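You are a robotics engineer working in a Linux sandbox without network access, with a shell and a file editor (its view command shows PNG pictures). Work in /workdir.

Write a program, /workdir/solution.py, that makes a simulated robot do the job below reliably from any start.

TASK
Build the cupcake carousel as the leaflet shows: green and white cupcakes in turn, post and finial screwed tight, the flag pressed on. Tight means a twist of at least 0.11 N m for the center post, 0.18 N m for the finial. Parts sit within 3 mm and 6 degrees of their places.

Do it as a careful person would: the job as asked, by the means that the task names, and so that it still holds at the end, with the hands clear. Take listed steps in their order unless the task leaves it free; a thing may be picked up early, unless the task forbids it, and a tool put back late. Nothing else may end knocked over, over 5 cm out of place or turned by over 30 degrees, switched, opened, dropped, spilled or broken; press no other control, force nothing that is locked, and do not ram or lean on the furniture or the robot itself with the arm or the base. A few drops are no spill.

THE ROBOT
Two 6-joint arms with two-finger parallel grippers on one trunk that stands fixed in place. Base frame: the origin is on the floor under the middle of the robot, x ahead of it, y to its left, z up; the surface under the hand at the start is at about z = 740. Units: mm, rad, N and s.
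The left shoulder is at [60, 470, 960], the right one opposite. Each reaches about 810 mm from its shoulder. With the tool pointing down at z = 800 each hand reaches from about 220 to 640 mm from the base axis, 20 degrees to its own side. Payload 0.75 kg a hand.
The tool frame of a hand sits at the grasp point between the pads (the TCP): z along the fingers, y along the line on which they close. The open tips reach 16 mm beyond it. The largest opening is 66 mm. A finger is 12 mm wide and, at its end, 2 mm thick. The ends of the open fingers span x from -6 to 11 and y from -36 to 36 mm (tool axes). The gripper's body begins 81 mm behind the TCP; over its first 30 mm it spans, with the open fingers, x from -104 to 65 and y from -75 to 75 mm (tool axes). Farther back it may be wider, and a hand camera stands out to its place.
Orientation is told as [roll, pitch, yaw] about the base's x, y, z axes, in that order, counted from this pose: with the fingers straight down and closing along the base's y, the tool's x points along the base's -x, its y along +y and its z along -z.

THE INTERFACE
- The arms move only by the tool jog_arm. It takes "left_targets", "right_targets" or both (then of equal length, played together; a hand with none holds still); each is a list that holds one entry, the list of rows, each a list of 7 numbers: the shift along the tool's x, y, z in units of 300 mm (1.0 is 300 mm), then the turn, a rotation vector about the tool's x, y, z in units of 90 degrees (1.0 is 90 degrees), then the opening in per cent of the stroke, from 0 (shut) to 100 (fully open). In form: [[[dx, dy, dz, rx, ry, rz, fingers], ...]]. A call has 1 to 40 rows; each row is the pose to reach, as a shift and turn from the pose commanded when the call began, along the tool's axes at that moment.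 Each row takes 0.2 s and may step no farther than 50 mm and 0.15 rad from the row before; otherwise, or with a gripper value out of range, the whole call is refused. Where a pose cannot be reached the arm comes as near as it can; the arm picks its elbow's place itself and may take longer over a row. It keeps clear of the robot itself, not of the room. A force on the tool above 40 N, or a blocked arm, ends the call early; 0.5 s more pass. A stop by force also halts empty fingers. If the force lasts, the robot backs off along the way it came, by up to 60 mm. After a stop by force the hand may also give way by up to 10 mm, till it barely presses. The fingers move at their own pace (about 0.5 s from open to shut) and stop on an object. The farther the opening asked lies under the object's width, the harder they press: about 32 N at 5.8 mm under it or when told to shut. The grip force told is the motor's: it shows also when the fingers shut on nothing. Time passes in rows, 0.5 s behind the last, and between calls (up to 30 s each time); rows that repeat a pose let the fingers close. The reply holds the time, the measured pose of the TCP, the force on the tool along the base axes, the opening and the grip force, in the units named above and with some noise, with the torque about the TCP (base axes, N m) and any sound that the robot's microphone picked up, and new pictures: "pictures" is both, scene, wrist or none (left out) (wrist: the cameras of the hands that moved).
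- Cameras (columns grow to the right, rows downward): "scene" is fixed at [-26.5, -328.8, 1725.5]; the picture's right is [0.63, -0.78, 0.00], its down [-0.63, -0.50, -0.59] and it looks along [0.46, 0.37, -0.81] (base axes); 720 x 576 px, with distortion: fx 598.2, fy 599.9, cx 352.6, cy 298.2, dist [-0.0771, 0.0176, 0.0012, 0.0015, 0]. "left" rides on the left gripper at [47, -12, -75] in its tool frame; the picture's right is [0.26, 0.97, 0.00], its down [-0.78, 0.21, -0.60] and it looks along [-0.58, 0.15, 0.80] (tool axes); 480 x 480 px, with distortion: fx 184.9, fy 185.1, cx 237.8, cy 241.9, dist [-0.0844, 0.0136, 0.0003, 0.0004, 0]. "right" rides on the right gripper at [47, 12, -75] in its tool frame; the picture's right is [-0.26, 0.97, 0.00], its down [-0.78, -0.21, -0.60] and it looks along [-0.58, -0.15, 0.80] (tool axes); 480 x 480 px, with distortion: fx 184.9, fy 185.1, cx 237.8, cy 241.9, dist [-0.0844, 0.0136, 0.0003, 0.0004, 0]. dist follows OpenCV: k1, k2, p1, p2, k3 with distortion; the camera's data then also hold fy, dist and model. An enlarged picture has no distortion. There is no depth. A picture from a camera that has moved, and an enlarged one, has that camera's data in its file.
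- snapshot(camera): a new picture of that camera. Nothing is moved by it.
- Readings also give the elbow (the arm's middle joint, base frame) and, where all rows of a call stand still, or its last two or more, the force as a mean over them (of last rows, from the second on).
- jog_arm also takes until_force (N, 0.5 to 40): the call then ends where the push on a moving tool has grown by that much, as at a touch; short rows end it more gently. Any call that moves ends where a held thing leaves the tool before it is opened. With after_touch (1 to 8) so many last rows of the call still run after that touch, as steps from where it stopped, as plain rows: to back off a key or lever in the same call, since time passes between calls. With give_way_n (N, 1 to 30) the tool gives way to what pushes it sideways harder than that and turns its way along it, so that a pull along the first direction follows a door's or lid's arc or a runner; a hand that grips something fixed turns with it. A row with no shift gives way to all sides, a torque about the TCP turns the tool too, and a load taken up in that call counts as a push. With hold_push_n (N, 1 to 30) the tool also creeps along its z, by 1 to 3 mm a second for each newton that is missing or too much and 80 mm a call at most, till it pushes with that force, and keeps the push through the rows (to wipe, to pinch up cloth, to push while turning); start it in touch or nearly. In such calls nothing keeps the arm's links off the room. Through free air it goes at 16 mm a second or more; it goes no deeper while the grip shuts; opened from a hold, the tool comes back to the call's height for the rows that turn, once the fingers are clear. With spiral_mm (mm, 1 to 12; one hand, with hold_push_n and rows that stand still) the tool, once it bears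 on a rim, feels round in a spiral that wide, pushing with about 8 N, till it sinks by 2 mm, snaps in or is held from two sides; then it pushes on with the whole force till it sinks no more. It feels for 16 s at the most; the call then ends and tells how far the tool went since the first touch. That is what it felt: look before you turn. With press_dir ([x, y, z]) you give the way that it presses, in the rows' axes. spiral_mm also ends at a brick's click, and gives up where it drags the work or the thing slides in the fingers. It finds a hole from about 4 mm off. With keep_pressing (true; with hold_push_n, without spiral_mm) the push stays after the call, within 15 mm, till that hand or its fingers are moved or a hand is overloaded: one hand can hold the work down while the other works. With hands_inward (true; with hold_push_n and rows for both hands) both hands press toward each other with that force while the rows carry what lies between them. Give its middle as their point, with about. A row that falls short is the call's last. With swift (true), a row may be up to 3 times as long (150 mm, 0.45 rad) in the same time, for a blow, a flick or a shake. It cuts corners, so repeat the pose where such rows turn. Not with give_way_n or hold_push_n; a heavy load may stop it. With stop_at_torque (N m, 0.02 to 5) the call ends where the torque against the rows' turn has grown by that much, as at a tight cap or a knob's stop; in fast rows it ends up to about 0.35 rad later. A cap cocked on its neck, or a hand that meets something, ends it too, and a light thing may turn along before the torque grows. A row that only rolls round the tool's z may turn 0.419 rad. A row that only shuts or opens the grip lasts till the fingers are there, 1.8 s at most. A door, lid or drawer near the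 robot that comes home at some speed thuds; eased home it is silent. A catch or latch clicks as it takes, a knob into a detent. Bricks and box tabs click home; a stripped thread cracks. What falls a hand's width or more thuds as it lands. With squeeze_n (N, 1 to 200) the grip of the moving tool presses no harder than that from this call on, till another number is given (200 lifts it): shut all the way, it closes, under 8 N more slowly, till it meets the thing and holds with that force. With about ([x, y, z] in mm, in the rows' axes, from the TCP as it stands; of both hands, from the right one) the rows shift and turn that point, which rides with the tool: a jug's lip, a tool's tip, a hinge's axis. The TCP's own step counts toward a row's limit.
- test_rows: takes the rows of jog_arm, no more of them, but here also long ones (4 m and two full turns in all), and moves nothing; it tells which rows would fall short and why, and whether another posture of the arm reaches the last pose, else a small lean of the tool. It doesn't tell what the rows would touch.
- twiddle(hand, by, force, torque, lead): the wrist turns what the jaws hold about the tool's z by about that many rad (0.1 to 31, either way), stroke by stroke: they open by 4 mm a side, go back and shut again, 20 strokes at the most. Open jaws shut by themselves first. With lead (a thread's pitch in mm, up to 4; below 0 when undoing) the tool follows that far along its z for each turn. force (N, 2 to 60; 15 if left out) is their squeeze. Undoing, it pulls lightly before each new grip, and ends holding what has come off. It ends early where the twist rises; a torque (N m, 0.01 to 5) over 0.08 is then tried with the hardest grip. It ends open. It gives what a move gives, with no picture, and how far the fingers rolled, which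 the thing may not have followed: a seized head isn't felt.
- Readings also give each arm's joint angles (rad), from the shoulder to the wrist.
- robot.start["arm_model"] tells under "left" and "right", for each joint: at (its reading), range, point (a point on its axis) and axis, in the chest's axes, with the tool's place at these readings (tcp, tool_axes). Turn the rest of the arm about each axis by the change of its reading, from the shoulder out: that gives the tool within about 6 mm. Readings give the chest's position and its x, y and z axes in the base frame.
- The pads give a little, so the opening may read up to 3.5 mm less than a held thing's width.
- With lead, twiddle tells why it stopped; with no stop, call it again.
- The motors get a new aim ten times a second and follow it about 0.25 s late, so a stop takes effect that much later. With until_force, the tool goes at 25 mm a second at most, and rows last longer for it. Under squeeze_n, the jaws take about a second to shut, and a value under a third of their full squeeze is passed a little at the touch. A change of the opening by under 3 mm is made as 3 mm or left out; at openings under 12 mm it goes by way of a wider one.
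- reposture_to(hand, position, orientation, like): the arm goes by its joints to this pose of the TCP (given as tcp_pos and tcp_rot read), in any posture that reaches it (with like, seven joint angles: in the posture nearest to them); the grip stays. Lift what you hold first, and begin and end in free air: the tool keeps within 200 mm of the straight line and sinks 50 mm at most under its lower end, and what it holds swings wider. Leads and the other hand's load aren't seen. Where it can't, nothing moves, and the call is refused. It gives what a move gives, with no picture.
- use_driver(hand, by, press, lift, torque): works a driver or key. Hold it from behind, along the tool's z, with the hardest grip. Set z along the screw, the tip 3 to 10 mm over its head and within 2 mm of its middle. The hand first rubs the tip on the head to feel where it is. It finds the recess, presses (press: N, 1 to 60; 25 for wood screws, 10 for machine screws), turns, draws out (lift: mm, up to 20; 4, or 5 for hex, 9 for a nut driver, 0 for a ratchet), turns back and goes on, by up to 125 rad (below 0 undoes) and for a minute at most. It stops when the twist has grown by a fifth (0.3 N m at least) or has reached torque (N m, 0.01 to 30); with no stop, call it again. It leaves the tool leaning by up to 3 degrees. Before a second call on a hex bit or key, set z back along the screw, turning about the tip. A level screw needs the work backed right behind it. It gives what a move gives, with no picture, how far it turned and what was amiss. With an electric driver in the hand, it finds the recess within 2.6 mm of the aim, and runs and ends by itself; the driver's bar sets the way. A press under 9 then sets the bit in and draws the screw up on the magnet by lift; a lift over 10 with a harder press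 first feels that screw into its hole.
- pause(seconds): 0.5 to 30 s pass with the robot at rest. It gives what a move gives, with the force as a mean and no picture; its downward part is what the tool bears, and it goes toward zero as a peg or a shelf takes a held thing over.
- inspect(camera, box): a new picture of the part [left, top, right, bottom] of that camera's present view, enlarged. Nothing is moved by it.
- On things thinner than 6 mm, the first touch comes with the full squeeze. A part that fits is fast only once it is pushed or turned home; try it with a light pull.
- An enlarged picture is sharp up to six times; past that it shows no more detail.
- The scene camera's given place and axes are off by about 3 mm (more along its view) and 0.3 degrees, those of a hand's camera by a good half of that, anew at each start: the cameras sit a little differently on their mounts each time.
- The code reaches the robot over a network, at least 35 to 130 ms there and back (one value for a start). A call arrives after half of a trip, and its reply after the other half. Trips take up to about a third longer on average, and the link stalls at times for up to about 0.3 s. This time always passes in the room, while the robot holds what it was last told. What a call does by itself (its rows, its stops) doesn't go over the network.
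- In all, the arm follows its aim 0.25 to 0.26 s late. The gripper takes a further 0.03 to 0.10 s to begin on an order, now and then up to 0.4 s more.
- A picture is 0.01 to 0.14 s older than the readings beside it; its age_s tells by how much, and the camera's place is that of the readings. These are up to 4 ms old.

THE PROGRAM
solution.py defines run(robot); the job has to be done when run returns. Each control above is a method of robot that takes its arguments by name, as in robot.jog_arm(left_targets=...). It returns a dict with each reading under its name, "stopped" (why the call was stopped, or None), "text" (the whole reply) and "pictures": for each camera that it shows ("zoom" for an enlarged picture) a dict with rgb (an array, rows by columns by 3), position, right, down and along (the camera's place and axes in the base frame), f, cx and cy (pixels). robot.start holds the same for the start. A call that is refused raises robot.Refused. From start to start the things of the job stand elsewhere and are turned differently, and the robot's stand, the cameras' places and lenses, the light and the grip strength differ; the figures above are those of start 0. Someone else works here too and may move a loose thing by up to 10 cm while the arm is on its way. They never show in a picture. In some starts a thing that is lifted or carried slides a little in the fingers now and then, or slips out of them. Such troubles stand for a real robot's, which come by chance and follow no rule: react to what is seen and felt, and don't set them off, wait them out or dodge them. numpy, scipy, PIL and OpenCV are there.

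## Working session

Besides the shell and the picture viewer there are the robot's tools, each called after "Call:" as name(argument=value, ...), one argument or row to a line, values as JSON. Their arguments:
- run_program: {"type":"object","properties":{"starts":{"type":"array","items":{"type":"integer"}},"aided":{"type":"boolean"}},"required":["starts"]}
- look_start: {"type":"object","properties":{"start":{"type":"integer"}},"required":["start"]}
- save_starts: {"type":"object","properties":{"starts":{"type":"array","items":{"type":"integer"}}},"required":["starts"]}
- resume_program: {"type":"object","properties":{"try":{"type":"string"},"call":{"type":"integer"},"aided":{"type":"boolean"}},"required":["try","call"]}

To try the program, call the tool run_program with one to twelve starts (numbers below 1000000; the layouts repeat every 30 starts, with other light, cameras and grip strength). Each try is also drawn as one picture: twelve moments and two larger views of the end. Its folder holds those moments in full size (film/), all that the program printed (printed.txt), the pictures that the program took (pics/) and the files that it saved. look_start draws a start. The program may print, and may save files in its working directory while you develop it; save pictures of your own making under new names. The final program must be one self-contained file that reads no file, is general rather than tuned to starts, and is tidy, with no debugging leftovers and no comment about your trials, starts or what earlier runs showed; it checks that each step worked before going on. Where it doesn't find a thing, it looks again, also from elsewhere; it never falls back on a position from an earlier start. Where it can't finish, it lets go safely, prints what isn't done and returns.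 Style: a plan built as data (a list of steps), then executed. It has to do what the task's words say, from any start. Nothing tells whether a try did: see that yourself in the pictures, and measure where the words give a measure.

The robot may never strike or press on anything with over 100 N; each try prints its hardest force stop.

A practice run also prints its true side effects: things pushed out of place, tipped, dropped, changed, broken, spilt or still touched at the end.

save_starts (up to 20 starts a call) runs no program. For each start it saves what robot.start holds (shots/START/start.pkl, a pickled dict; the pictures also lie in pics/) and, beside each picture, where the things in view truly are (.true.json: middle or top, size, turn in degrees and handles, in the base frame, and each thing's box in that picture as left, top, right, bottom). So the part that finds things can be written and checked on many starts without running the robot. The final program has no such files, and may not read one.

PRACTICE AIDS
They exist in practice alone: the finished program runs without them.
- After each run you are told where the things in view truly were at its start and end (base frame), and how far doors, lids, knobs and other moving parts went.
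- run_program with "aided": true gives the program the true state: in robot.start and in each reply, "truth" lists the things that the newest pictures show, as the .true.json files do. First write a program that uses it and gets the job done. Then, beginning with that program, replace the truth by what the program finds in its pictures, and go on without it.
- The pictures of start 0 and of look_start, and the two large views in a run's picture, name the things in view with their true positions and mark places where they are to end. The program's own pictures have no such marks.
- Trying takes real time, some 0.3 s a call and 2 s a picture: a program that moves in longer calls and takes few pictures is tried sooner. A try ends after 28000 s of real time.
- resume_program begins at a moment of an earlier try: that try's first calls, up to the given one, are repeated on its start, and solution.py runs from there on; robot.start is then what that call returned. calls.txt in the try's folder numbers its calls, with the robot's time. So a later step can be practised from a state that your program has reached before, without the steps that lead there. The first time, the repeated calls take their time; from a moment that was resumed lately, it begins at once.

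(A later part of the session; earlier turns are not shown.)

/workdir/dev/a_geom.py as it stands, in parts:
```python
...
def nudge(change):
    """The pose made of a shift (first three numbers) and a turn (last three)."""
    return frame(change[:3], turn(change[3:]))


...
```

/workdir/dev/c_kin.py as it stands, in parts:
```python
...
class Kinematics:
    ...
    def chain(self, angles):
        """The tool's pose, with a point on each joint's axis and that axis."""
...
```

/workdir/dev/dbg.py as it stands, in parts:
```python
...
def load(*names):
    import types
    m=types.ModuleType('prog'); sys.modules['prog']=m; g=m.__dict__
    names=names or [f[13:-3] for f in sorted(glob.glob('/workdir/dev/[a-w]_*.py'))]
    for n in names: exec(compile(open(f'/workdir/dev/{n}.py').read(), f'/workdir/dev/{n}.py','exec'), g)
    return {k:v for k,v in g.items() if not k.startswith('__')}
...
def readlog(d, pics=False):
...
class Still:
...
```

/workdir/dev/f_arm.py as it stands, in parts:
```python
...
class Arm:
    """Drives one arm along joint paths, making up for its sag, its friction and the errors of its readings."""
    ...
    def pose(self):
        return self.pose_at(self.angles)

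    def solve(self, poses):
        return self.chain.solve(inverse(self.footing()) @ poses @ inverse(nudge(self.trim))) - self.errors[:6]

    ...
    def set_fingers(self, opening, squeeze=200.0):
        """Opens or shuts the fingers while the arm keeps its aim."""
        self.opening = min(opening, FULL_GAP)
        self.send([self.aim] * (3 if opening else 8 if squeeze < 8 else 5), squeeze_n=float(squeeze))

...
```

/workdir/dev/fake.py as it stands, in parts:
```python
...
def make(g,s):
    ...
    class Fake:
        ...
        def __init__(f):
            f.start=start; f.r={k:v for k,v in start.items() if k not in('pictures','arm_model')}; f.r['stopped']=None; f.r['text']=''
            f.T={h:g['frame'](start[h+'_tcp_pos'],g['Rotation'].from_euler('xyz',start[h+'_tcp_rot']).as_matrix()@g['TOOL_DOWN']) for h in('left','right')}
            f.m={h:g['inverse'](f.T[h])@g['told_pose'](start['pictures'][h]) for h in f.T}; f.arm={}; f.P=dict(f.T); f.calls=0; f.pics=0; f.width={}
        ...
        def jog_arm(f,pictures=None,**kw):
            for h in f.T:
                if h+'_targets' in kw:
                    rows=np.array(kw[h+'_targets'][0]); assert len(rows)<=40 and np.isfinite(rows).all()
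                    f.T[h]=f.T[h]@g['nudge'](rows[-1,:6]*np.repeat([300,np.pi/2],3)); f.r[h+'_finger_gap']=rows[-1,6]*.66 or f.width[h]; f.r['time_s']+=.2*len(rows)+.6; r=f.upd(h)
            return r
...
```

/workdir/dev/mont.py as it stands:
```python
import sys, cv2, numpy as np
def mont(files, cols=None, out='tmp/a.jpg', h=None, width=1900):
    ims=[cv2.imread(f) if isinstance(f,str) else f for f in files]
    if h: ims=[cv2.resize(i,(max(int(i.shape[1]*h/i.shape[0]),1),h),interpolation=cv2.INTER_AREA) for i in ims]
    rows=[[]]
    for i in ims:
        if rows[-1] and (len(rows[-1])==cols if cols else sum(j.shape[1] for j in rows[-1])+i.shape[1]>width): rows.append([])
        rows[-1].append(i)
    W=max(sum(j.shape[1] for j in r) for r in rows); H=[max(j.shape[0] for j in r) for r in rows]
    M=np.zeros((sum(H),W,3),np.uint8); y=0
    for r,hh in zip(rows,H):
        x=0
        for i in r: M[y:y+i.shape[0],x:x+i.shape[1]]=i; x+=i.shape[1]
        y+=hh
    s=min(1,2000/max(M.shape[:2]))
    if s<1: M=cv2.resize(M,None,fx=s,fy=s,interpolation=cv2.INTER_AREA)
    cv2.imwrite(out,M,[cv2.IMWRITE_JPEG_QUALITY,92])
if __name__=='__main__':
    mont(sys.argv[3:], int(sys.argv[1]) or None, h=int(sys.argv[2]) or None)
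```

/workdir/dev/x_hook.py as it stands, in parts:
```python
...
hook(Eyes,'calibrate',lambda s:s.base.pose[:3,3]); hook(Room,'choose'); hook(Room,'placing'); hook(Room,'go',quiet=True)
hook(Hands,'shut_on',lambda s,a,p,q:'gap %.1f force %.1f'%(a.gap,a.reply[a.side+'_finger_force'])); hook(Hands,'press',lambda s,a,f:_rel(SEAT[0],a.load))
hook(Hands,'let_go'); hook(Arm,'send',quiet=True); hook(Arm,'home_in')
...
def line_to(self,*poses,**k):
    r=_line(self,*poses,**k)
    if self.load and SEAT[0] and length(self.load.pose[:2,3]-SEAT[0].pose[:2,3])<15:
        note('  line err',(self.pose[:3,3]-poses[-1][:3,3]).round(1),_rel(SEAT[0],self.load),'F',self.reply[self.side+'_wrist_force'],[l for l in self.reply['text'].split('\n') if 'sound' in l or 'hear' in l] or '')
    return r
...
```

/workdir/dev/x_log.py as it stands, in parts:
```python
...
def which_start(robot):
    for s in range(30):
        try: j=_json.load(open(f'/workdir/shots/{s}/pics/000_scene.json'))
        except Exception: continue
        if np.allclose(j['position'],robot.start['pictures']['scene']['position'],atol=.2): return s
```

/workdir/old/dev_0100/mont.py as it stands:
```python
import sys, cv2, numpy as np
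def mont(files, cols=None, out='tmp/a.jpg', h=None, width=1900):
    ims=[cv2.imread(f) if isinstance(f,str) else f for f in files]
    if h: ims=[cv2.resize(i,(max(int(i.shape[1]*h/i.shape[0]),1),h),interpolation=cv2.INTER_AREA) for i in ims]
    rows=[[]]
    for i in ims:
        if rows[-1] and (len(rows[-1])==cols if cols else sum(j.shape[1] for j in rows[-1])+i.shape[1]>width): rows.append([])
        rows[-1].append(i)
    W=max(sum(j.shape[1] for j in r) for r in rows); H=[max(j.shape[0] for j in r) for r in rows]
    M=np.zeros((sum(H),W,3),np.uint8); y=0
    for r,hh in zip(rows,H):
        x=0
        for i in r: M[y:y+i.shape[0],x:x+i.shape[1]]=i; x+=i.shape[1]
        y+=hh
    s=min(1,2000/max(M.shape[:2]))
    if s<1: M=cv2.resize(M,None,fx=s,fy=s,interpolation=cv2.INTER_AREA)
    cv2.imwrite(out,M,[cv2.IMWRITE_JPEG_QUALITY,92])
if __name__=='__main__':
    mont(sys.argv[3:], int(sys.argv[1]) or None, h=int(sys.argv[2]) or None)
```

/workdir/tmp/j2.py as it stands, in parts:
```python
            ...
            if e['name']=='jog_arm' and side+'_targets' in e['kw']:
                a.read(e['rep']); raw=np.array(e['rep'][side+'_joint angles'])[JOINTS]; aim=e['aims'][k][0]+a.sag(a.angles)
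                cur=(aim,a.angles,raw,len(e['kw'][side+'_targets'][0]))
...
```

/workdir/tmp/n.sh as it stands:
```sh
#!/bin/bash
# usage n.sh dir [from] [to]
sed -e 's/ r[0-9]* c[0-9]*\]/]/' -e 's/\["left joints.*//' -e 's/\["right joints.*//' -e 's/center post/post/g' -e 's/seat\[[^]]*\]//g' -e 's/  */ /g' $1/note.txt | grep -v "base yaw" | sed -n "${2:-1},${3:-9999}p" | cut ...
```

View /workdir/tmp/a.jpg

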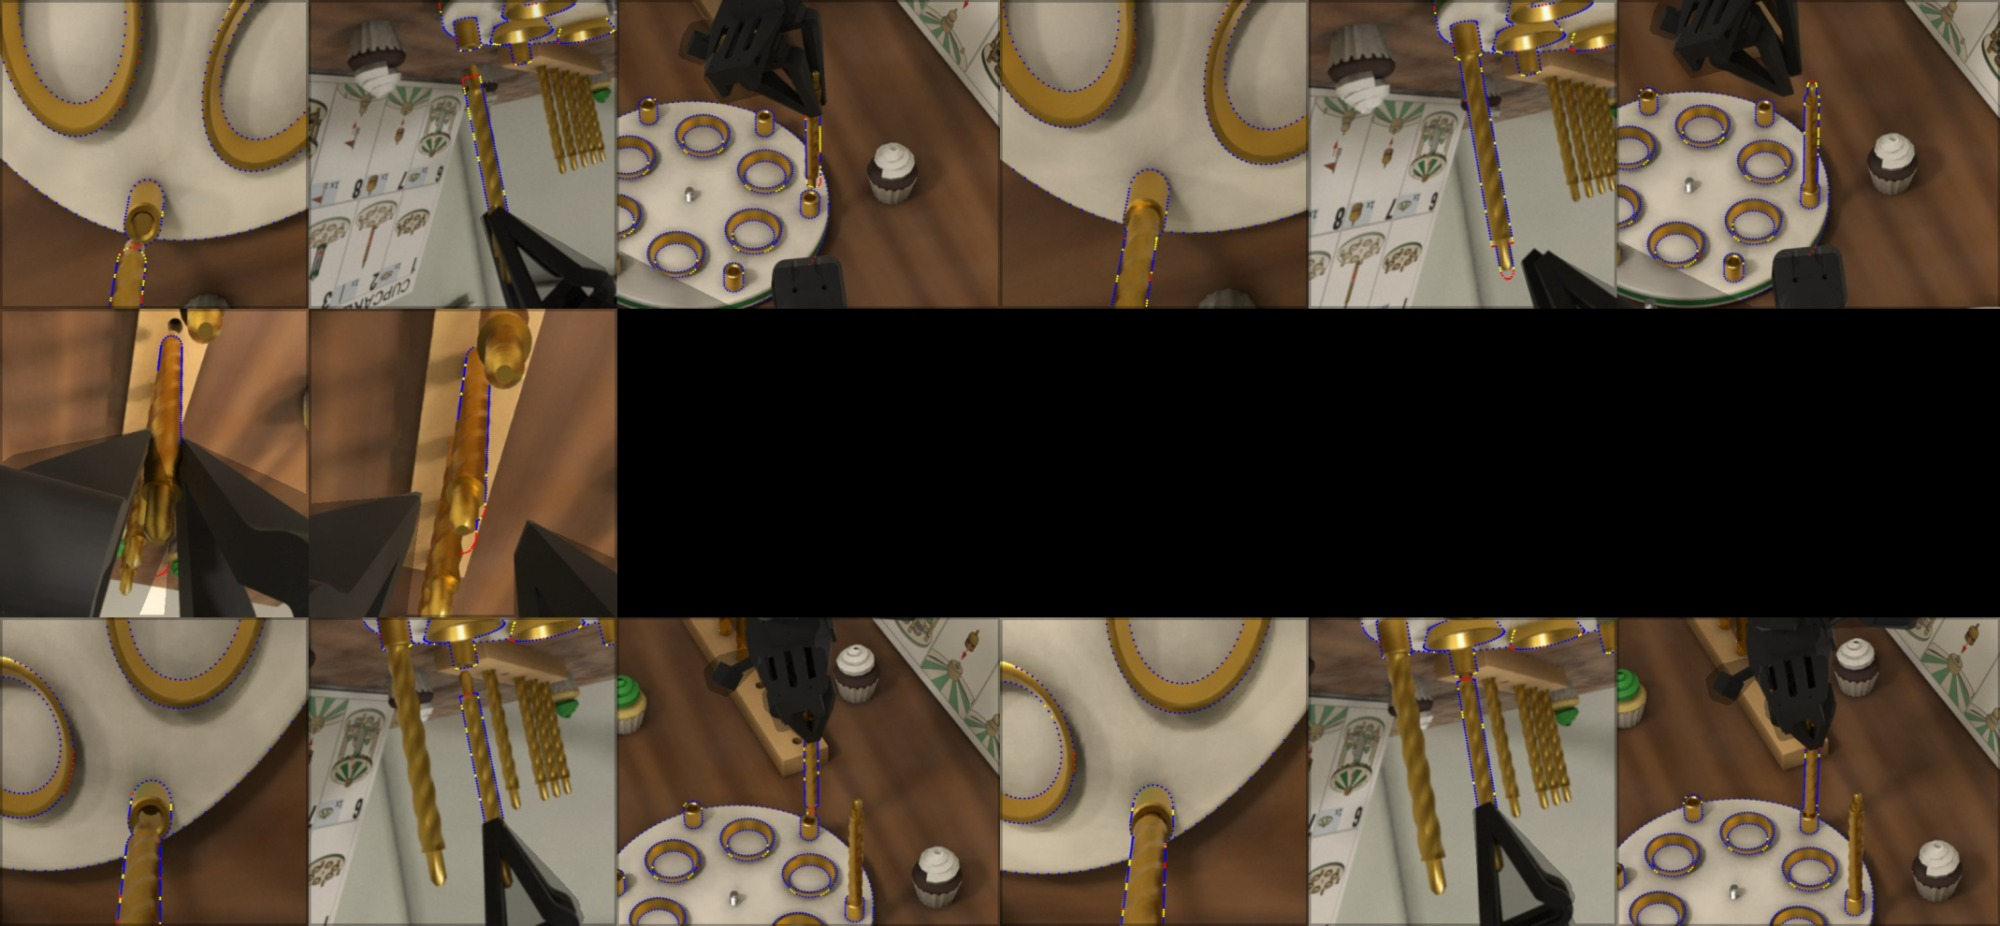

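```bash
cd /workdir && cat dev/dbg.py; W=235 tmp/n.sh runs/010_start5 | awk '/choose canopy/{p=1} p' | cut -c1-200| head -24; python3 - <<'E'
import sys; sys.path.insert(0,'dev')
from dbg import *
for s,ns in ((18,range(158,161)),(11,[187,188,189,220,221,222,223]),(1,[66,67,68,96,125,154])):
    L=readlog(f'runs/010_start{s}',pics=False)
    for e in L:
        if e['n'] in ns:
            r=e['rep']; sd='left' if 'left_targets' in e['kw'] or e['kw'].get('hand')=='left' else 'right'
            print(s,e['n'],e['name'],sd,len(e['kw'].get(sd+'_targets',[[]])[0]),e['kw'].get('squeeze_n'),r.get(sd+'_tcp_pos'),r.get(sd+'_tcp_rot'),r.get(sd+'_wrist_force'),r.get(sd+'_finger_gap'),r.get(sd+'_finger_force'),r.get(sd+'_joint angles'))
import re,glob
seen=set()
for d in glob.glob('runs/010*'):
    for e in readlog(d,pics=False):
        for l in e['rep'].get('text','').split('\n'):
            k=re.sub(r'-?[\d.]+','#',l)[:90]
            if k not in seen: seen.add(k); print(d[-7:],e['n'],l[:200]) if not re.match(r'(left|right)_|time|chest',l) else 0
E
```

```text
import sys, pickle, glob, json, time
import numpy as np, cv2
np.set_printoptions(precision=2, suppress=True, linewidth=200)
sys.path.insert(0,'/workdir/dev')
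from mont import mont
def load(*names):
    import types
    m=types.ModuleType('prog'); sys.modules['prog']=m; g=m.__dict__
    names=names or [f[13:-3] for f in sorted(glob.glob('/workdir/dev/[a-w]_*.py'))]
    for n in names: exec(compile(open(f'/workdir/dev/{n}.py').read(), f'/workdir/dev/{n}.py','exec'), g)
    return {k:v for k,v in g.items() if not k.startswith('__')}
def draw(outlines, scale=1, crop=None):
    v=outlines[0].view
    im=np.clip(v.rgb[...,::-1]*(0.75+0.35*v.open[...,None]),0,255).astype(np.uint8).copy()
    if scale!=1: im=cv2.resize(im,None,fx=scale,fy=scale,interpolation=cv2.INTER_CUBIC)
    for o in outlines:
        for p,n,m,w,s in zip(o.pixels,o.normals,o.misses,o.weight,o.noise):
            q=((p+.5)*scale-.5); cv2.circle(im,tuple(int(x) for x in q*16),12,(0,0,255) if w<0.3 else (255,0,0) if abs(m)<2*s else (0,255,255),-1,cv2.LINE_AA,4)
    if crop is not None and len(outlines[0].pixels):
        P=outlines[0].pixels; a=np.maximum(P.min(0)-crop,0).astype(int)*scale; b=(P.max(0)+crop).astype(int)*scale
        im=im[a[1]:b[1],a[0]:b[0]]
    return im
def readlog(d, pics=False):
    L=[]; f=open(d+'/log.pkl','rb'); files=sorted(glob.glob(d+'/pics/*.png'))[3:]
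    while True:
        try: e=pickle.load(f)
        except EOFError: break
        if pics:
            for c,p in (e['rep'].get('pictures') or {}).items(): p['file']=f"{d}/pics/000_{c}.png" if e['name']=='start' else (files.pop(0) if files else None)
        L.append(e)
    return L
def rgb(p): return dict(p,rgb=cv2.imread(p['file'])[...,::-1].copy())
class Still:
    def __init__(s,L): s.start=dict(L[0]['rep'],pictures={c:rgb(p) for c,p in L[0]['rep']['pictures'].items()})
[460 476s] choose canopy [6] -> (right canopy T[ 3.3 5.7 65.6] lean-55 ) 
[462 483s] check_part right canopy -> 0.90 mid[ 591.9 -314.8 774.4] true canopy[-5. -1. -0.]
[464 484s] check_part right canopy -> 0.92 mid[ 593.2 -314.9 774.5] true canopy[-6. -1. -1.]
[468 487s] home_in T[ 589.2 -309.5 800.1] lean-55 -> 113.13 
[471 492s] shut_on right canopy 200.00 RAISES the fingers missed the canopy
[471 492s] LOST the fingers missed the canopy
[492 527s] take_stock [11] -> True [('bas', 498, 103), ('pol', 584, 153), ('pol', 412, 52), ('pol', 498, 2), ('pol', 498, 203), ('pol', 585, 53), ('pol', 411, 152), ('can', 589, -314), ('dru', 389, -3
[492 527s] choose canopy [6] -> (right canopy T[-3.3 5.7 65.6] lean-55 ) 
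[494 542s] check_part right canopy -> 0.93 mid[ 590.4 -314.8 775.3] true canopy[-3. -1. -1.]
[496 544s] check_part right canopy -> 0.90 mid[ 590.7 -315. 774.7] true canopy[-4. -1. -1.]
[500 548s] home_in T[ 586.8 -309.8 800.2] lean-55 -> 32.58 
[503 552s] shut_on right canopy 200.00 RAISES the fingers missed the canopy
[503 552s] LOST the fingers missed the canopy
[524 589s] take_stock [11] -> True [('bas', 498, 103), ('pol', 584, 153), ('pol', 412, 52), ('pol', 498, 2), ('pol', 498, 203), ('pol', 585, 53), ('pol', 411, 152), ('can', 589, -311), ('dru', 390, -3
[524 589s] choose canopy [6] -> (right canopy T[-3.3 5.7 65.6] lean-55 ) 
[526 604s] check_part right canopy -> 0.92 mid[ 590.7 -311.6 775.5] true canopy[-4. -1. -1.]
[528 606s] check_part right canopy -> 0.92 mid[ 591. -311.9 774.9] true canopy[-4. -1. -1.]
[532 609s] home_in T[ 587. -306.7 800.5] lean-55 -> 33.26 
[535 614s] shut_on right canopy 200.00 RAISES the fingers missed the canopy
[535 614s] LOST the fingers missed the canopy
[556 650s] take_stock [11] -> True [('bas', 498, 103), ('pol', 584, 153), ('pol', 412, 52), ('pol', 498, 2), ('pol', 498, 203), ('pol', 585, 53), ('pol', 411, 152), ('can', 588, -308), ('dru', 389, -3
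[556 650s] choose canopy [6] -> (right canopy T[-3.3 5.7 65.6] lean-55 ) 
[558 666s] check_part right canopy -> 0.92 mid[ 589.4 -308.8 775.5] true canopy[-3. -2. -2.]
[560 667s] check_part right canopy -> 0.91 mid[ 589.6 -309.1 774.9] true canopy[-4. -2. -1.]
18 158 inspect right 0 None None None None None None None
18 159 jog_arm left 32 None [145.9, 661.9, 1019.0] [-0.063, 0.01, 1.056] [1.1, -1.6, 0.4] 66.0 0.1 [-1.208, -0.475, 0.0, 2.166, 0.061, 1.471, -0.159]
18 160 reposture_to left 0 None [145.8, 661.9, 1019.0] [-0.063, 0.01, 1.056] [0.3, -0.8, 1.4] 66.0 0.0 [-1.208, -0.475, 0.0, 2.166, 0.061, 1.471, -0.159]
11 187 jog_arm right 1 None [399.9, -214.3, 783.7] [-0.023, 0.761, 2.159] [-2.2, -3.4, 2.1] 41.0 0.1 [0.956, 0.724, 0.0, 1.656, -0.777, 1.196, -0.754]
11 188 jog_arm right 1 None [400.0, -214.1, 783.7] [-0.023, 0.761, 2.159] [-2.4, -4.4, 2.9] 41.0 0.0 [0.956, 0.724, 0.0, 1.655, -0.777, 1.196, -0.754]
11 189 jog_arm right 5 200.0 [399.9, -213.0, 782.7] [-0.03, 0.761, 2.151] [-1.6, -1.3, 2.6] 0.0 19.6 [0.958, 0.728, 0.0, 1.653, -0.777, 1.196, -0.745]
11 220 jog_arm right 1 None [415.8, -216.6, 778.9] [0.03, 0.494, 0.786] [-4.6, -4.3, 1.7] 40.6 0.1 [0.637, 0.89, 0.0, 1.197, -0.04, 1.55, -0.131]
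11 221 jog_arm right 1 None [415.0, -212.9, 777.8] [0.033, 0.49, 0.787] [-3.4, -3.7, 3.5] 40.6 0.0 [0.644, 0.894, 0.0, 1.192, -0.035, 1.548, -0.127]
11 222 jog_arm right 1 None [414.9, -211.5, 777.8] [0.033, 0.489, 0.787] [-4.8, -4.4, 3.0] 40.6 0.9 [0.646, 0.895, 0.0, 1.189, -0.035, 1.546, -0.126]
11 223 jog_arm right 5 200.0 [414.5, -209.4, 778.3] [0.033, 0.485, 0.791] [-0.2, -1.5, 4.7] 0.0 21.5 [0.648, 0.894, 0.0, 1.187, -0.033, 1.546, -0.126]
1 66 jog_arm left 8 None [330.8, 387.4, 772.8] [0.04, -0.761, 0.735] [-0.7, 0.5, 1.6] 56.0 0.0 [0.805, 0.426, 0.0, 2.471, -1.297, 0.798, 2.754]
1 67 jog_arm left 8 3.5 [331.0, 387.2, 772.7] [0.039, -0.759, 0.74] [-0.7, -0.3, 1.4] 34.8 3.7 [0.803, 0.428, 0.0, 2.468, -1.293, 0.798, 2.752]
1 68 jog_arm left 3 200.0 [330.6, 387.5, 772.5] [0.039, -0.759, 0.745] [-1.8, 0.4, 2.0] 55.9 0.1 [0.803, 0.428, 0.0, 2.468, -1.29, 0.798, 2.752]
1 96 jog_arm left 8 3.5 [361.6, 277.0, 770.9] [0.044, -0.769, 0.995] [-0.3, -0.5, 1.5] 35.1 2.8 [0.932, 0.639, 0.0, 1.922, -0.791, 1.11, 2.503]
1 125 jog_arm left 8 3.5 [359.0, 283.4, 771.2] [0.044, -0.759, 0.082] [-0.1, -0.3, 0.2] 35.2 3.6 [0.902, 0.445, 0.0, 2.428, -1.801, 0.658, 2.709]
1 154 jog_arm left 8 3.5 [359.2, 283.8, 771.5] [0.044, -0.757, 0.087] [-1.2, 0.2, 0.9] 35.8 3.1 [0.902, 0.443, 0.0, 2.424, -1.785, 0.658, 2.698]
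_start5 3 left joints allow a turn about the tool's z of: [2.967, -2.967]
_start5 4 right joints allow a turn about the tool's z of: [2.967, -2.967]
_start5 5 2.29 times; it has an f, cx and cy of its own
_start5 11 taken
_start5 414 right hand out of reach, approached as far as the arm can: row 5 (row 5: the arm would meet the robot's body; short by 9.0 mm and 0.0 rad)
_start5 463 right hand out of reach, approached as far as the arm can: row 1 (row 1: joint 2 at its end (1 is at the shoulder); short by 32.0 mm and 0.017 rad)
start18 159 stops so far: 1, the hardest at 40 N
start18 159 stopped in row 5 (left hand): the force on the tool passed its limit at 40 N (the readings are from after the stop); the commanded pose is now the measured one
```

```bash
cd /workdir && cat dev/c_kin.py; python3 - <<'E'
import sys; sys.path.insert(0,'dev')
from dbg import *
for s,ns in ((5,[413,414,415,460,463,464,465,466]),(18,range(151,161))):
    L=readlog(f'runs/010_start{s}',pics=False)
    for e in L:
        if e['n'] in ns and e['name']!='inspect':
            r=e['rep']
            for sd in ('left','right'):
              if sd+'_targets' in e['kw'] or s==18 and e['n']in(151,159):
                print(s,e['n'],e['name'],sd,len(e['kw'].get(sd+'_targets',[[]])[0]),r.get(sd+'_tcp_pos'),r.get(sd+'_tcp_rot'),r.get(sd+'_joint angles'),r.get(sd+'_elbow'),'aim',e['aims'][sd=='right'][0])
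            print([l for l in r['text'].split('\n') if 'reach' in l])
print([j['range'] for j in L[0]['rep']['arm_model']['right']['joints']] if 'joints' in L[0]['rep']['arm_model']['right'] else L[0]['rep']['arm_model']['right'])
E
```

```text
# ---------------------------------------------------------------- an arm's chain and bulk

UPPER_ARM, FOREARM, HAND_LENGTH = np.array([59.55, 0, 300.0]), 300.0, 199.75
FLANGE_TO_TOOL = np.array([[0, 0, 1.0], [0, 1, 0], [-1, 0, 0]])
JOINTS = [0, 1, 3, 4, 5, 6]
FULL_GAP = 66.0


def box_edges(middle, sizes, rotation=np.eye(3)):
    """Small balls (x, y, z, radius) along the edges of a box."""
    ticks = [np.linspace(3 - size / 2, size / 2 - 3, int(size / 16) + 2) for size in sizes]
    points = np.array(list(itertools.product(*ticks)))
    points = points[np.isclose(np.abs(points), np.array(sizes) / 2 - 3).sum(1) > 1]
    return np.c_[points @ rotation.T + middle, np.full(len(points), 4.0)]


# Balls (x, y, z, radius) in the tool's axes. A finger's y counts from its pad; the hand is the left one.
FINGER = np.array([(side * (half - size) + 2, y, z, size) for z, half, thick, size in (
    (14.5, 6, 3, 1.5), (6, 8.5, 5, 2.5), (-6, 12.5, 10, 3), (-19, 17, 14.5, 3), (-33, 22, 19, 3), (-48, 28, 22, 4))
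    for side in (-1, 1) for y in {size, thick - size}], float)
HAND = [np.vstack([box_edges((0, 0, -79.5), (40, 150, 27)), [(0, y, -80, 17) for y in (-56, -28, 0, 28, 56)]]),
        np.vstack([box_edges((-85, 0, -119), (42, 43, 26), about(1, 25 * DEG)),
                   [(-40, 0, -118, 15), (-56, 0, -122, 16), (-85, 0, -119, 17)]]),
        np.array([(0, 0, z, 36) for z in (-118, -145, -172, -200)]),
        np.vstack([box_edges((53, -14, -83), (21, 21, 20), swing(Z, unit(np.array([-0.58, 0.15, 0.8])))),
                   [(32, -8, -87, 9)]])]
STAR = unit(np.array([way for way in itertools.product((-1.0, 0, 1), repeat=3) if any(way)]))


class Kinematics:
    """One arm's chain. Angles are waist, shoulder, elbow, forearm roll, wrist and hand roll."""

    def __init__(self, start, side):
        model = start["arm_model"][side]
        self.shoulder = np.array(model["point"][1]) + np.round(start["chest position"])
        mirror = np.sign(model["axis"][0][2])
        self.signs = np.array([mirror, 1, 1, mirror, 1, mirror])
        self.low, self.high = np.array(model["range"])[JOINTS].T

    def chain(self, angles):
        """The tool's pose, with a point on each joint's axis and that axis."""
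        links = [0 * X, UPPER_ARM, 0 * X, FOREARM * X, 0 * X, HAND_LENGTH * X]
        angles = angles * self.signs - np.array([0, 0, np.pi / 2, 0, 0, 0])
        position, rotation, points, axes = self.shoulder + 0 * angles[..., :3], np.eye(3), [], []
        for joint, axis in enumerate((2, 1, 1, 0, 1, 0)):
            rotation = rotation @ about(axis, angles[..., joint])
            points.append(position)
            axes.append(rotation[..., axis] * self.signs[joint])
            position = position + rotation @ links[joint]
        return frame(position, rotation @ FLANGE_TO_TOOL), np.stack(points, -2), np.stack(axes, -2)

    def pose(self, angles):
        return self.chain(angles)[0]

    def jacobian(self, angles):
        pose, points, axes = self.chain(angles)
        return np.c_[np.cross(axes, pose[:3, 3] - points), axes].T

    def solve(self, poses):
        """Joint angles for tool poses. Out of reach, the arm is stretched and has no leeway."""
        wrist = poses[..., :3, 3] - HAND_LENGTH * poses[..., :3, 2] - self.shoulder
        upper, span, kink = length(UPPER_ARM), length(wrist), np.arctan2(UPPER_ARM[0], UPPER_ARM[2])
        rise = np.arccos(np.clip((upper ** 2 + span ** 2 - FOREARM ** 2) / (2 * upper * span), -1, 1))
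        bend = np.arccos(np.clip((span ** 2 - upper ** 2 - FOREARM ** 2) / (2 * upper * FOREARM), -1, 1))
        waist, shoulder, elbow = heading(wrist), np.arccos(wrist[..., 2] / span) - rise - kink, bend + kink
        forearm = about(2, waist) @ about(1, shoulder + elbow - np.pi / 2)
        rest = np.swapaxes(forearm, -1, -2) @ poses[..., :3, :3] @ FLANGE_TO_TOOL.T
        roll, spin = np.arctan2(rest[..., 1, 0], -rest[..., 2, 0]), np.arctan2(rest[..., 0, 1], rest[..., 0, 2])
        return np.stack([waist, shoulder, elbow, roll, np.arccos(np.clip(rest[..., 0, 0], -1, 1)), spin], -1) * self.signs

    def leeway(self, angles):
        """How far the joints are from their ends and from a stretched elbow or wrist, in rad."""
        low = np.maximum(self.low, [-2, -1.2, 0.42, -2.4, 0.17, -3])
        high = np.minimum(self.high, [2, 1.2, 2.75, 2.4, 2.2, 3])
        return np.minimum(angles - low, high - angles).min(-1)

    def travel(self, starts, ends):
        """A measure in mm of how far the hand moves between joint angles."""
        return np.maximum(length(self.pose(starts)[..., :3, 3] - self.pose(ends)[..., :3, 3]), 200 * length(ends - starts))

    def hand(self, gap):
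        """The hand's pieces as balls in the tool's axes; the camera is the last."""
        finger = FINGER + [0, gap / 2, 0, 0]
        return [piece * [1, np.sign(self.shoulder[1]), 1, 1] for piece in [finger, finger * [1, -1, 1, 1], *HAND]]

    def balls(self, angles, gap, load=np.zeros((0, 4))):
        """Middles and radii of balls that cover the forearm, the hand and what it holds."""
        poses, points, _ = self.chain(angles)
        tool = np.vstack([*self.hand(gap), load])
        shares = np.linspace(0.17, 1, 6)[:, None]
        forearm = points[..., 4:5, :] * (1 - shares) + points[..., 2:3, :] * shares
        return np.concatenate([carry(poses, tool[:, :3]), forearm], -2), np.r_[tool[:, 3], np.full(6, 42)]
5 414 jog_arm right 9 [207.7, 53.1, 840.0] [-0.082, -0.799, 0.551] [1.532, 0.642, 0.0, 1.597, -1.08, 0.812, 1.765] [69.0, -243.3, 1165.0] aim [ 1.63  0.46  1.93 -1.2   0.77  2.  ]
["right hand out of reach, approached as far as the arm can: row 5 (row 5: the arm would meet the robot's body; short by 9.0 mm and 0.0 rad)"]
5 415 jog_arm left 22 [409.2, 48.9, 889.5] [0.035, -0.321, -1.657] [0.799, 0.586, 0.0, 1.319, 0.257, 1.012, -0.963] [210.1, 315.0, 1177.1] aim [ 0.81  0.55  1.32  0.26  1.01 -0.95]
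[]
5 463 jog_arm right 12 [602.4, -201.6, 869.1] [0.042, 1.04, 2.252] [0.747, 1.225, 0.0, 0.464, -1.031, 1.609, -1.436] [282.1, -264.9, 1005.8] aim [ 0.68  0.86  1.24 -1.09  1.32 -1.1 ]
['right hand out of reach, approached as far as the arm can: row 1 (row 1: joint 2 at its end (1 is at the shoulder); short by 32.0 mm and 0.017 rad)']
5 465 jog_arm right 25 [603.3, -200.8, 869.2] [0.051, 1.04, 2.259] [0.747, 1.241, 0.0, 0.433, -1.033, 1.618, -1.454] [283.0, -263.9, 1001.0] aim [ 0.61  0.91  1.22 -1.14  1.25 -1.09]
['right hand out of reach, approached as far as the arm can: row 1 (row 1: joint 2 at its end (1 is at the shoulder); short by 28.0 mm and 0.017 rad)']
5 466 jog_arm right 1 [603.3, -200.7, 869.3] [0.049, 1.04, 2.258] [0.747, 1.241, 0.0, 0.431, -1.033, 1.62, -1.454] [283.0, -263.9, 1001.0] aim [ 0.61  0.91  1.22 -1.14  1.25 -1.09]
[]
18 151 jog_arm left 0 [109.6, 655.9, 1022.9] [0.002, -0.009, 1.307] [-1.309, -0.559, 0.0, 2.206, -0.002, 1.485, -0.002] [31.9, 364.9, 1245.9] aim [-1.31 -0.56  2.2   0.    1.48 -0.01]
18 151 jog_arm right 21 [351.1, -5.2, 825.0] [0.043, -0.754, 0.038] [1.239, 0.696, 0.0, 1.525, -0.991, 0.836, 1.848] [137.0, -244.9, 1152.1] aim [ 1.25  0.69  1.51 -1.01  0.84  1.86]
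[]
18 153 jog_arm right 3 [351.6, -6.5, 805.2] [0.039, -0.759, 0.04] [1.239, 0.737, 0.0, 1.529, -1.033, 0.819, 1.902] [140.0, -238.1, 1141.9] aim [ 1.24  0.73  1.53 -1.04  0.81  1.91]
[]
18 155 jog_arm right 7 [382.7, -1.6, 771.5] [0.042, -0.759, 0.042] [1.182, 0.85, 0.0, 1.438, -1.068, 0.766, 1.897] [160.0, -225.1, 1113.0] aim [ 1.18  0.84  1.42 -1.07  0.76  1.89]
[]
18 156 jog_arm right 8 [383.7, -0.7, 771.7] [0.04, -0.756, 0.049] [1.18, 0.85, 0.0, 1.433, -1.061, 0.761, 1.885] [160.9, -225.1, 1113.0] aim [ 1.18  0.84  1.42 -1.07  0.76  1.89]
[]
18 157 jog_arm right 6 [383.4, -2.2, 801.0] [0.032, -0.754, 0.052] [1.18, 0.785, 0.0, 1.443, -1.009, 0.796, 1.812] [156.9, -235.0, 1129.9] aim [ 1.18  0.75  1.44 -1.01  0.79  1.81]
[]
18 159 jog_arm left 32 [145.9, 661.9, 1019.0] [-0.063, 0.01, 1.056] [-1.208, -0.475, 0.0, 2.166, 0.061, 1.471, -0.159] [29.9, 391.0, 1253.9] aim [-0.06  0.62  1.51  0.84  1.19 -2.02]
18 159 jog_arm right 0 [383.6, -2.3, 801.5] [0.033, -0.756, 0.051] [1.18, 0.785, 0.0, 1.443, -1.011, 0.796, 1.813] [156.9, -235.0, 1129.9] aim [ 1.18  0.75  1.44 -1.01  0.79  1.81]
[]
[]
{'at': [0.71611, 0.15865, 0.0, 1.42576, 0.00035, 1.57882, 0.71175], 'range': [[-3.05433, 3.05433], [-1.81514, 1.22173], [0.0, 0.0], [0.03491, 3.10669], [-3.05433, 3.05433], [-1.8326, 2.19911], [-3.05433, 3.05433]], 'point': [[60.0, -470.0, -48.0], [60.0, -470.0, 0.0], [60.0, -470.0, 0.0], [140.1, -400.3, 286.8], [291.0, -269.0, 284.1], [366.4, -203.3, 282.7], [364.6, -204.8, 178.0]], 'axis': [[0.0, 0.0, 1.0], [-0.6565, 0.7543, 0.0], [0.0, 0.0, 0.0], [-0.6565, 0.7543, 0.0], [0.7543, 0.6564, -0.0136], [-0.6565, 0.7543, 0.0004], [-0.0166, -0.014, -0.9998]], 'slides': [False, False, False, False, False, False, False], 'tcp': [363.1, -206.1, 83.0], 'tool_axes': [[-0.9999, -0.0035, 0.0159],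 [-0.0038, 0.9999, -0.0139], [-0.0158, -0.014, -0.9998]]}
```

View /workdir/runs/010_start18/film.png

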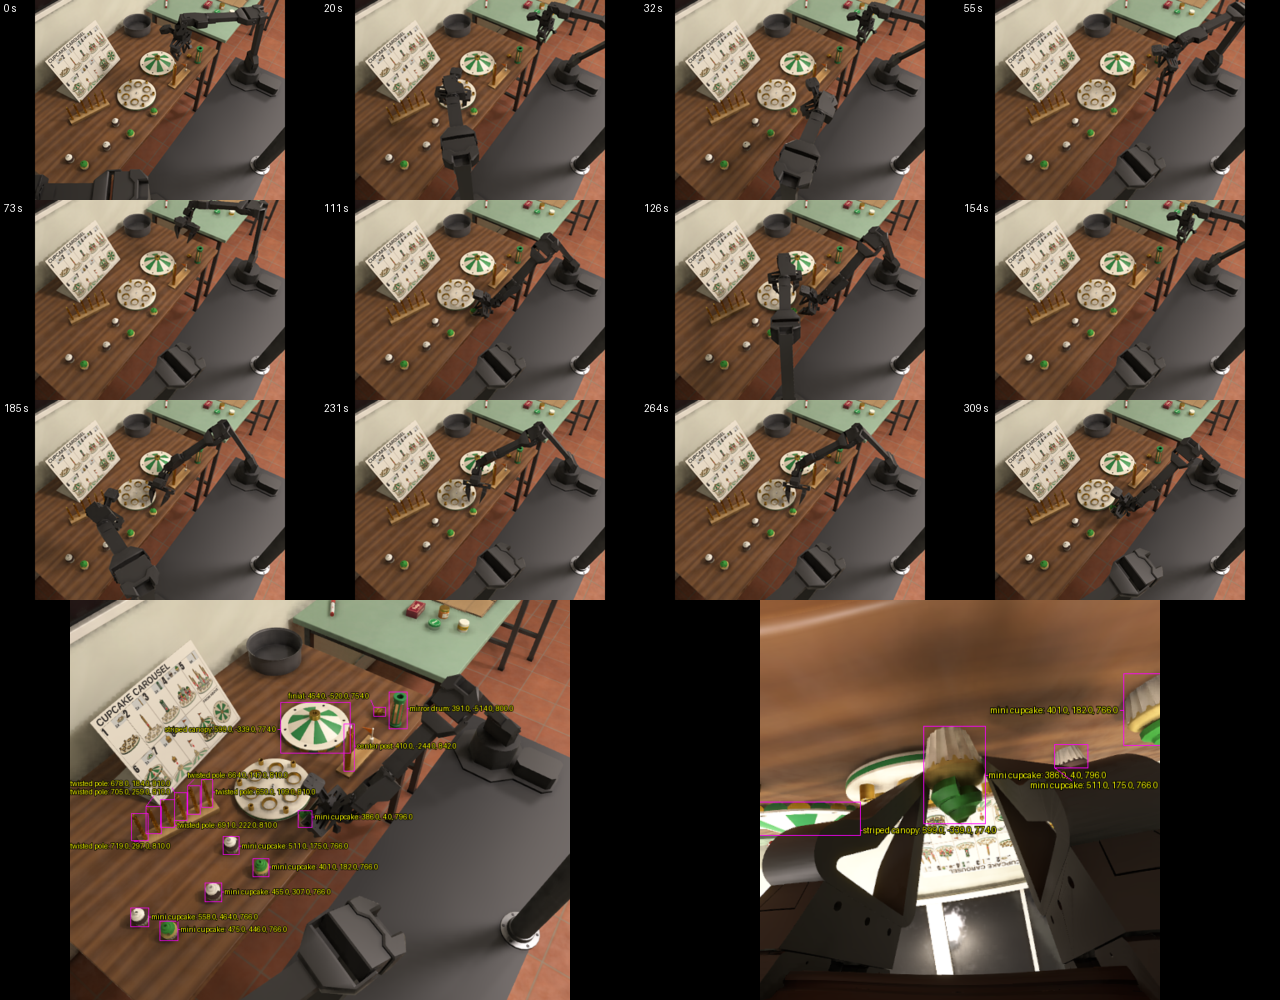

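```bash
cd /workdir && python3 - <<'E'
import sys; sys.path.insert(0,'dev')
from dbg import *
globals().update(load())
L=readlog('runs/010_start18',pics=True)
print(L[0]['rep']['pictures']['scene']['position'])
arm=Arm(Still(L),'left')
e=L[159]; a=L[158]['aims'][0][0]; a=L[157]['aims'][0][0]; P=arm.chain.pose(a)
for r in e['kw']['left_targets'][0][:9]:
    T=P@nudge(np.array(r[:6])*np.repeat([300,np.pi/2],3)); print(T[:3,3],arm.chain.solve(T))
print(e['rep']['text'])
for s in range(20):
    j=json.load(open(f'shots/{s}/pics/000_scene.json')); print(s,np.round(j['position']),end='; ')
print([ (e['n'],c) for e in L for c,p in (e['rep'].get('pictures') or {}).items() if c=='left'])
E
```

```text
[ -52.1  584.3 1819.8]
[ 126.12  661.88 1024.94] [-1.26 -0.53  2.18  0.02  1.47 -0.06]
[ 140.25  665.6  1024.01] [-1.23 -0.49  2.16  0.05  1.47 -0.12]
[ 154.73  668.63 1022.89] [-1.19 -0.46  2.14  0.07  1.46 -0.18]
[ 169.51  670.91 1021.54] [-1.15 -0.42  2.12  0.1   1.45 -0.23]
[ 184.57  672.44 1019.99] [-1.12 -0.39  2.1   0.12  1.44 -0.29]
[ 199.85  673.2  1018.21] [-1.08 -0.36  2.08  0.14  1.43 -0.35]
[ 215.32  673.16 1016.21] [-1.05 -0.32  2.06  0.17  1.42 -0.41]
[ 230.93  672.32 1013.98] [-1.01 -0.29  2.04  0.19  1.42 -0.47]
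[ 246.65  670.65 1011.53] [-0.98 -0.25  2.02  0.22  1.41 -0.52]
time_s: 307.9
left_tcp_pos: [145.9, 661.9, 1019.0]
left_tcp_rot: [-0.063, 0.01, 1.056]
left_wrist_force: [1.1, -1.6, 0.4]
left_ft_torque: [0.47, 0.16, -0.31]
left_finger_gap: 66.0
left_finger_force: 0.1
left_joint angles: [-1.208, -0.475, 0.0, 2.166, 0.061, 1.471, -0.159]
left_elbow: [29.9, 391.0, 1253.9]
right_tcp_pos: [383.6, -2.3, 801.5]
right_tcp_rot: [0.033, -0.756, 0.051]
right_wrist_force: [-0.6, -1.7, 1.1]
right_ft_torque: [0.0, 0.04, 0.05]
right_finger_gap: 36.5
right_finger_force: 3.0
right_joint angles: [1.18, 0.785, 0.0, 1.443, -1.011, 0.796, 1.813]
right_elbow: [156.9, -235.0, 1129.9]
left joints allow a turn about the tool's z of: [2.793, -3.142]
chest position: [-0.0, -0.1, 960.1]
chest axes: [[1.0, -0.0001, -0.0001], [0.0001, 1.0, 0.0001], [0.0001, -0.0001, 1.0]]
stops so far: 1, the hardest at 40 N
stopped in row 5 (left hand): the force on the tool passed its limit at 40 N (the readings are from after the stop); the commanded pose is now the measured one
0 [ -26. -329. 1726.]; 1 [ 109. -712. 1528.]; 2 [   21. -1176.  2174.]; 3 [ 261.  688. 1706.]; 4 [ 378. -840. 1536.]; 5 [  70. -555. 1748.]; 6 [ 272.  578. 1698.]; 7 [ 175. -487. 1763.]; 8 [ 112. -836. 1443.]; 9 [ 266. -479. 1705.]; 10 [-295. -909. 2137.]; 11 [  97. -641. 1974.]; 12 [ 332. -733. 1526.]; 13 [-200.  639. 2034.]; 14 [-102. -747. 1954.]; 15 [ 219. -837. 1541.]; 16 [-373. -365. 1955.]; 17 [ -66.  684. 1638.]; 18 [ -52.  584. 1820.]; 19 [-382. -808. 2324.]; [(0, 'left'), (11, 'left'), (13, 'left'), (16, 'left'), (19, 'left'), (22, 'left'), (25, 'left'), (28, 'left'), (31, 'left'), (33, 'left'), (73, 'left'), (75, 'left'), (77, 'left'), (79, 'left'), (102, 'left'), (104, 'left'), (106, 'left'), (108, 'left'), (131, 'left'), (133,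 'left'), (135, 'left'), (137, 'left')]
```

```bash
cd /workdir && python3 - <<'E'
import sys; sys.path.insert(0,'dev')
from dbg import *
L=readlog('runs/010_start18',pics=True)
fs=[L[n]['rep']['pictures']['left']['file'] for n in (0,28,31,33,73,75)]
for n in (0,28,31,33,73,75): p=L[n]['rep']['pictures']['left']; print(n,p['position'],p['along'])
mont([cv2.imread(f)[::-1,::-1] for f in fs]+['runs/010_start18/pics/000_scene.png'],cols=4,h=440)
E
```

```text
0 [ 308.8  670.7 1099.8] [ 0.56  0.14 -0.82]
28 [ 154.7  103.2 1039.8] [ 0.78 -0.31 -0.55]
31 [  42.7  278.1 1039.7] [ 0.78  0.3  -0.55]
33 [ 112.4  719.2 1039.1] [ 0.65 -0.52 -0.56]
73 [ 382.1  412.8 1079.1] [ 0.19  0.08 -0.98]
75 [ 376.8  339.6 1042.8] [ 0.32 -0.76 -0.56]
```

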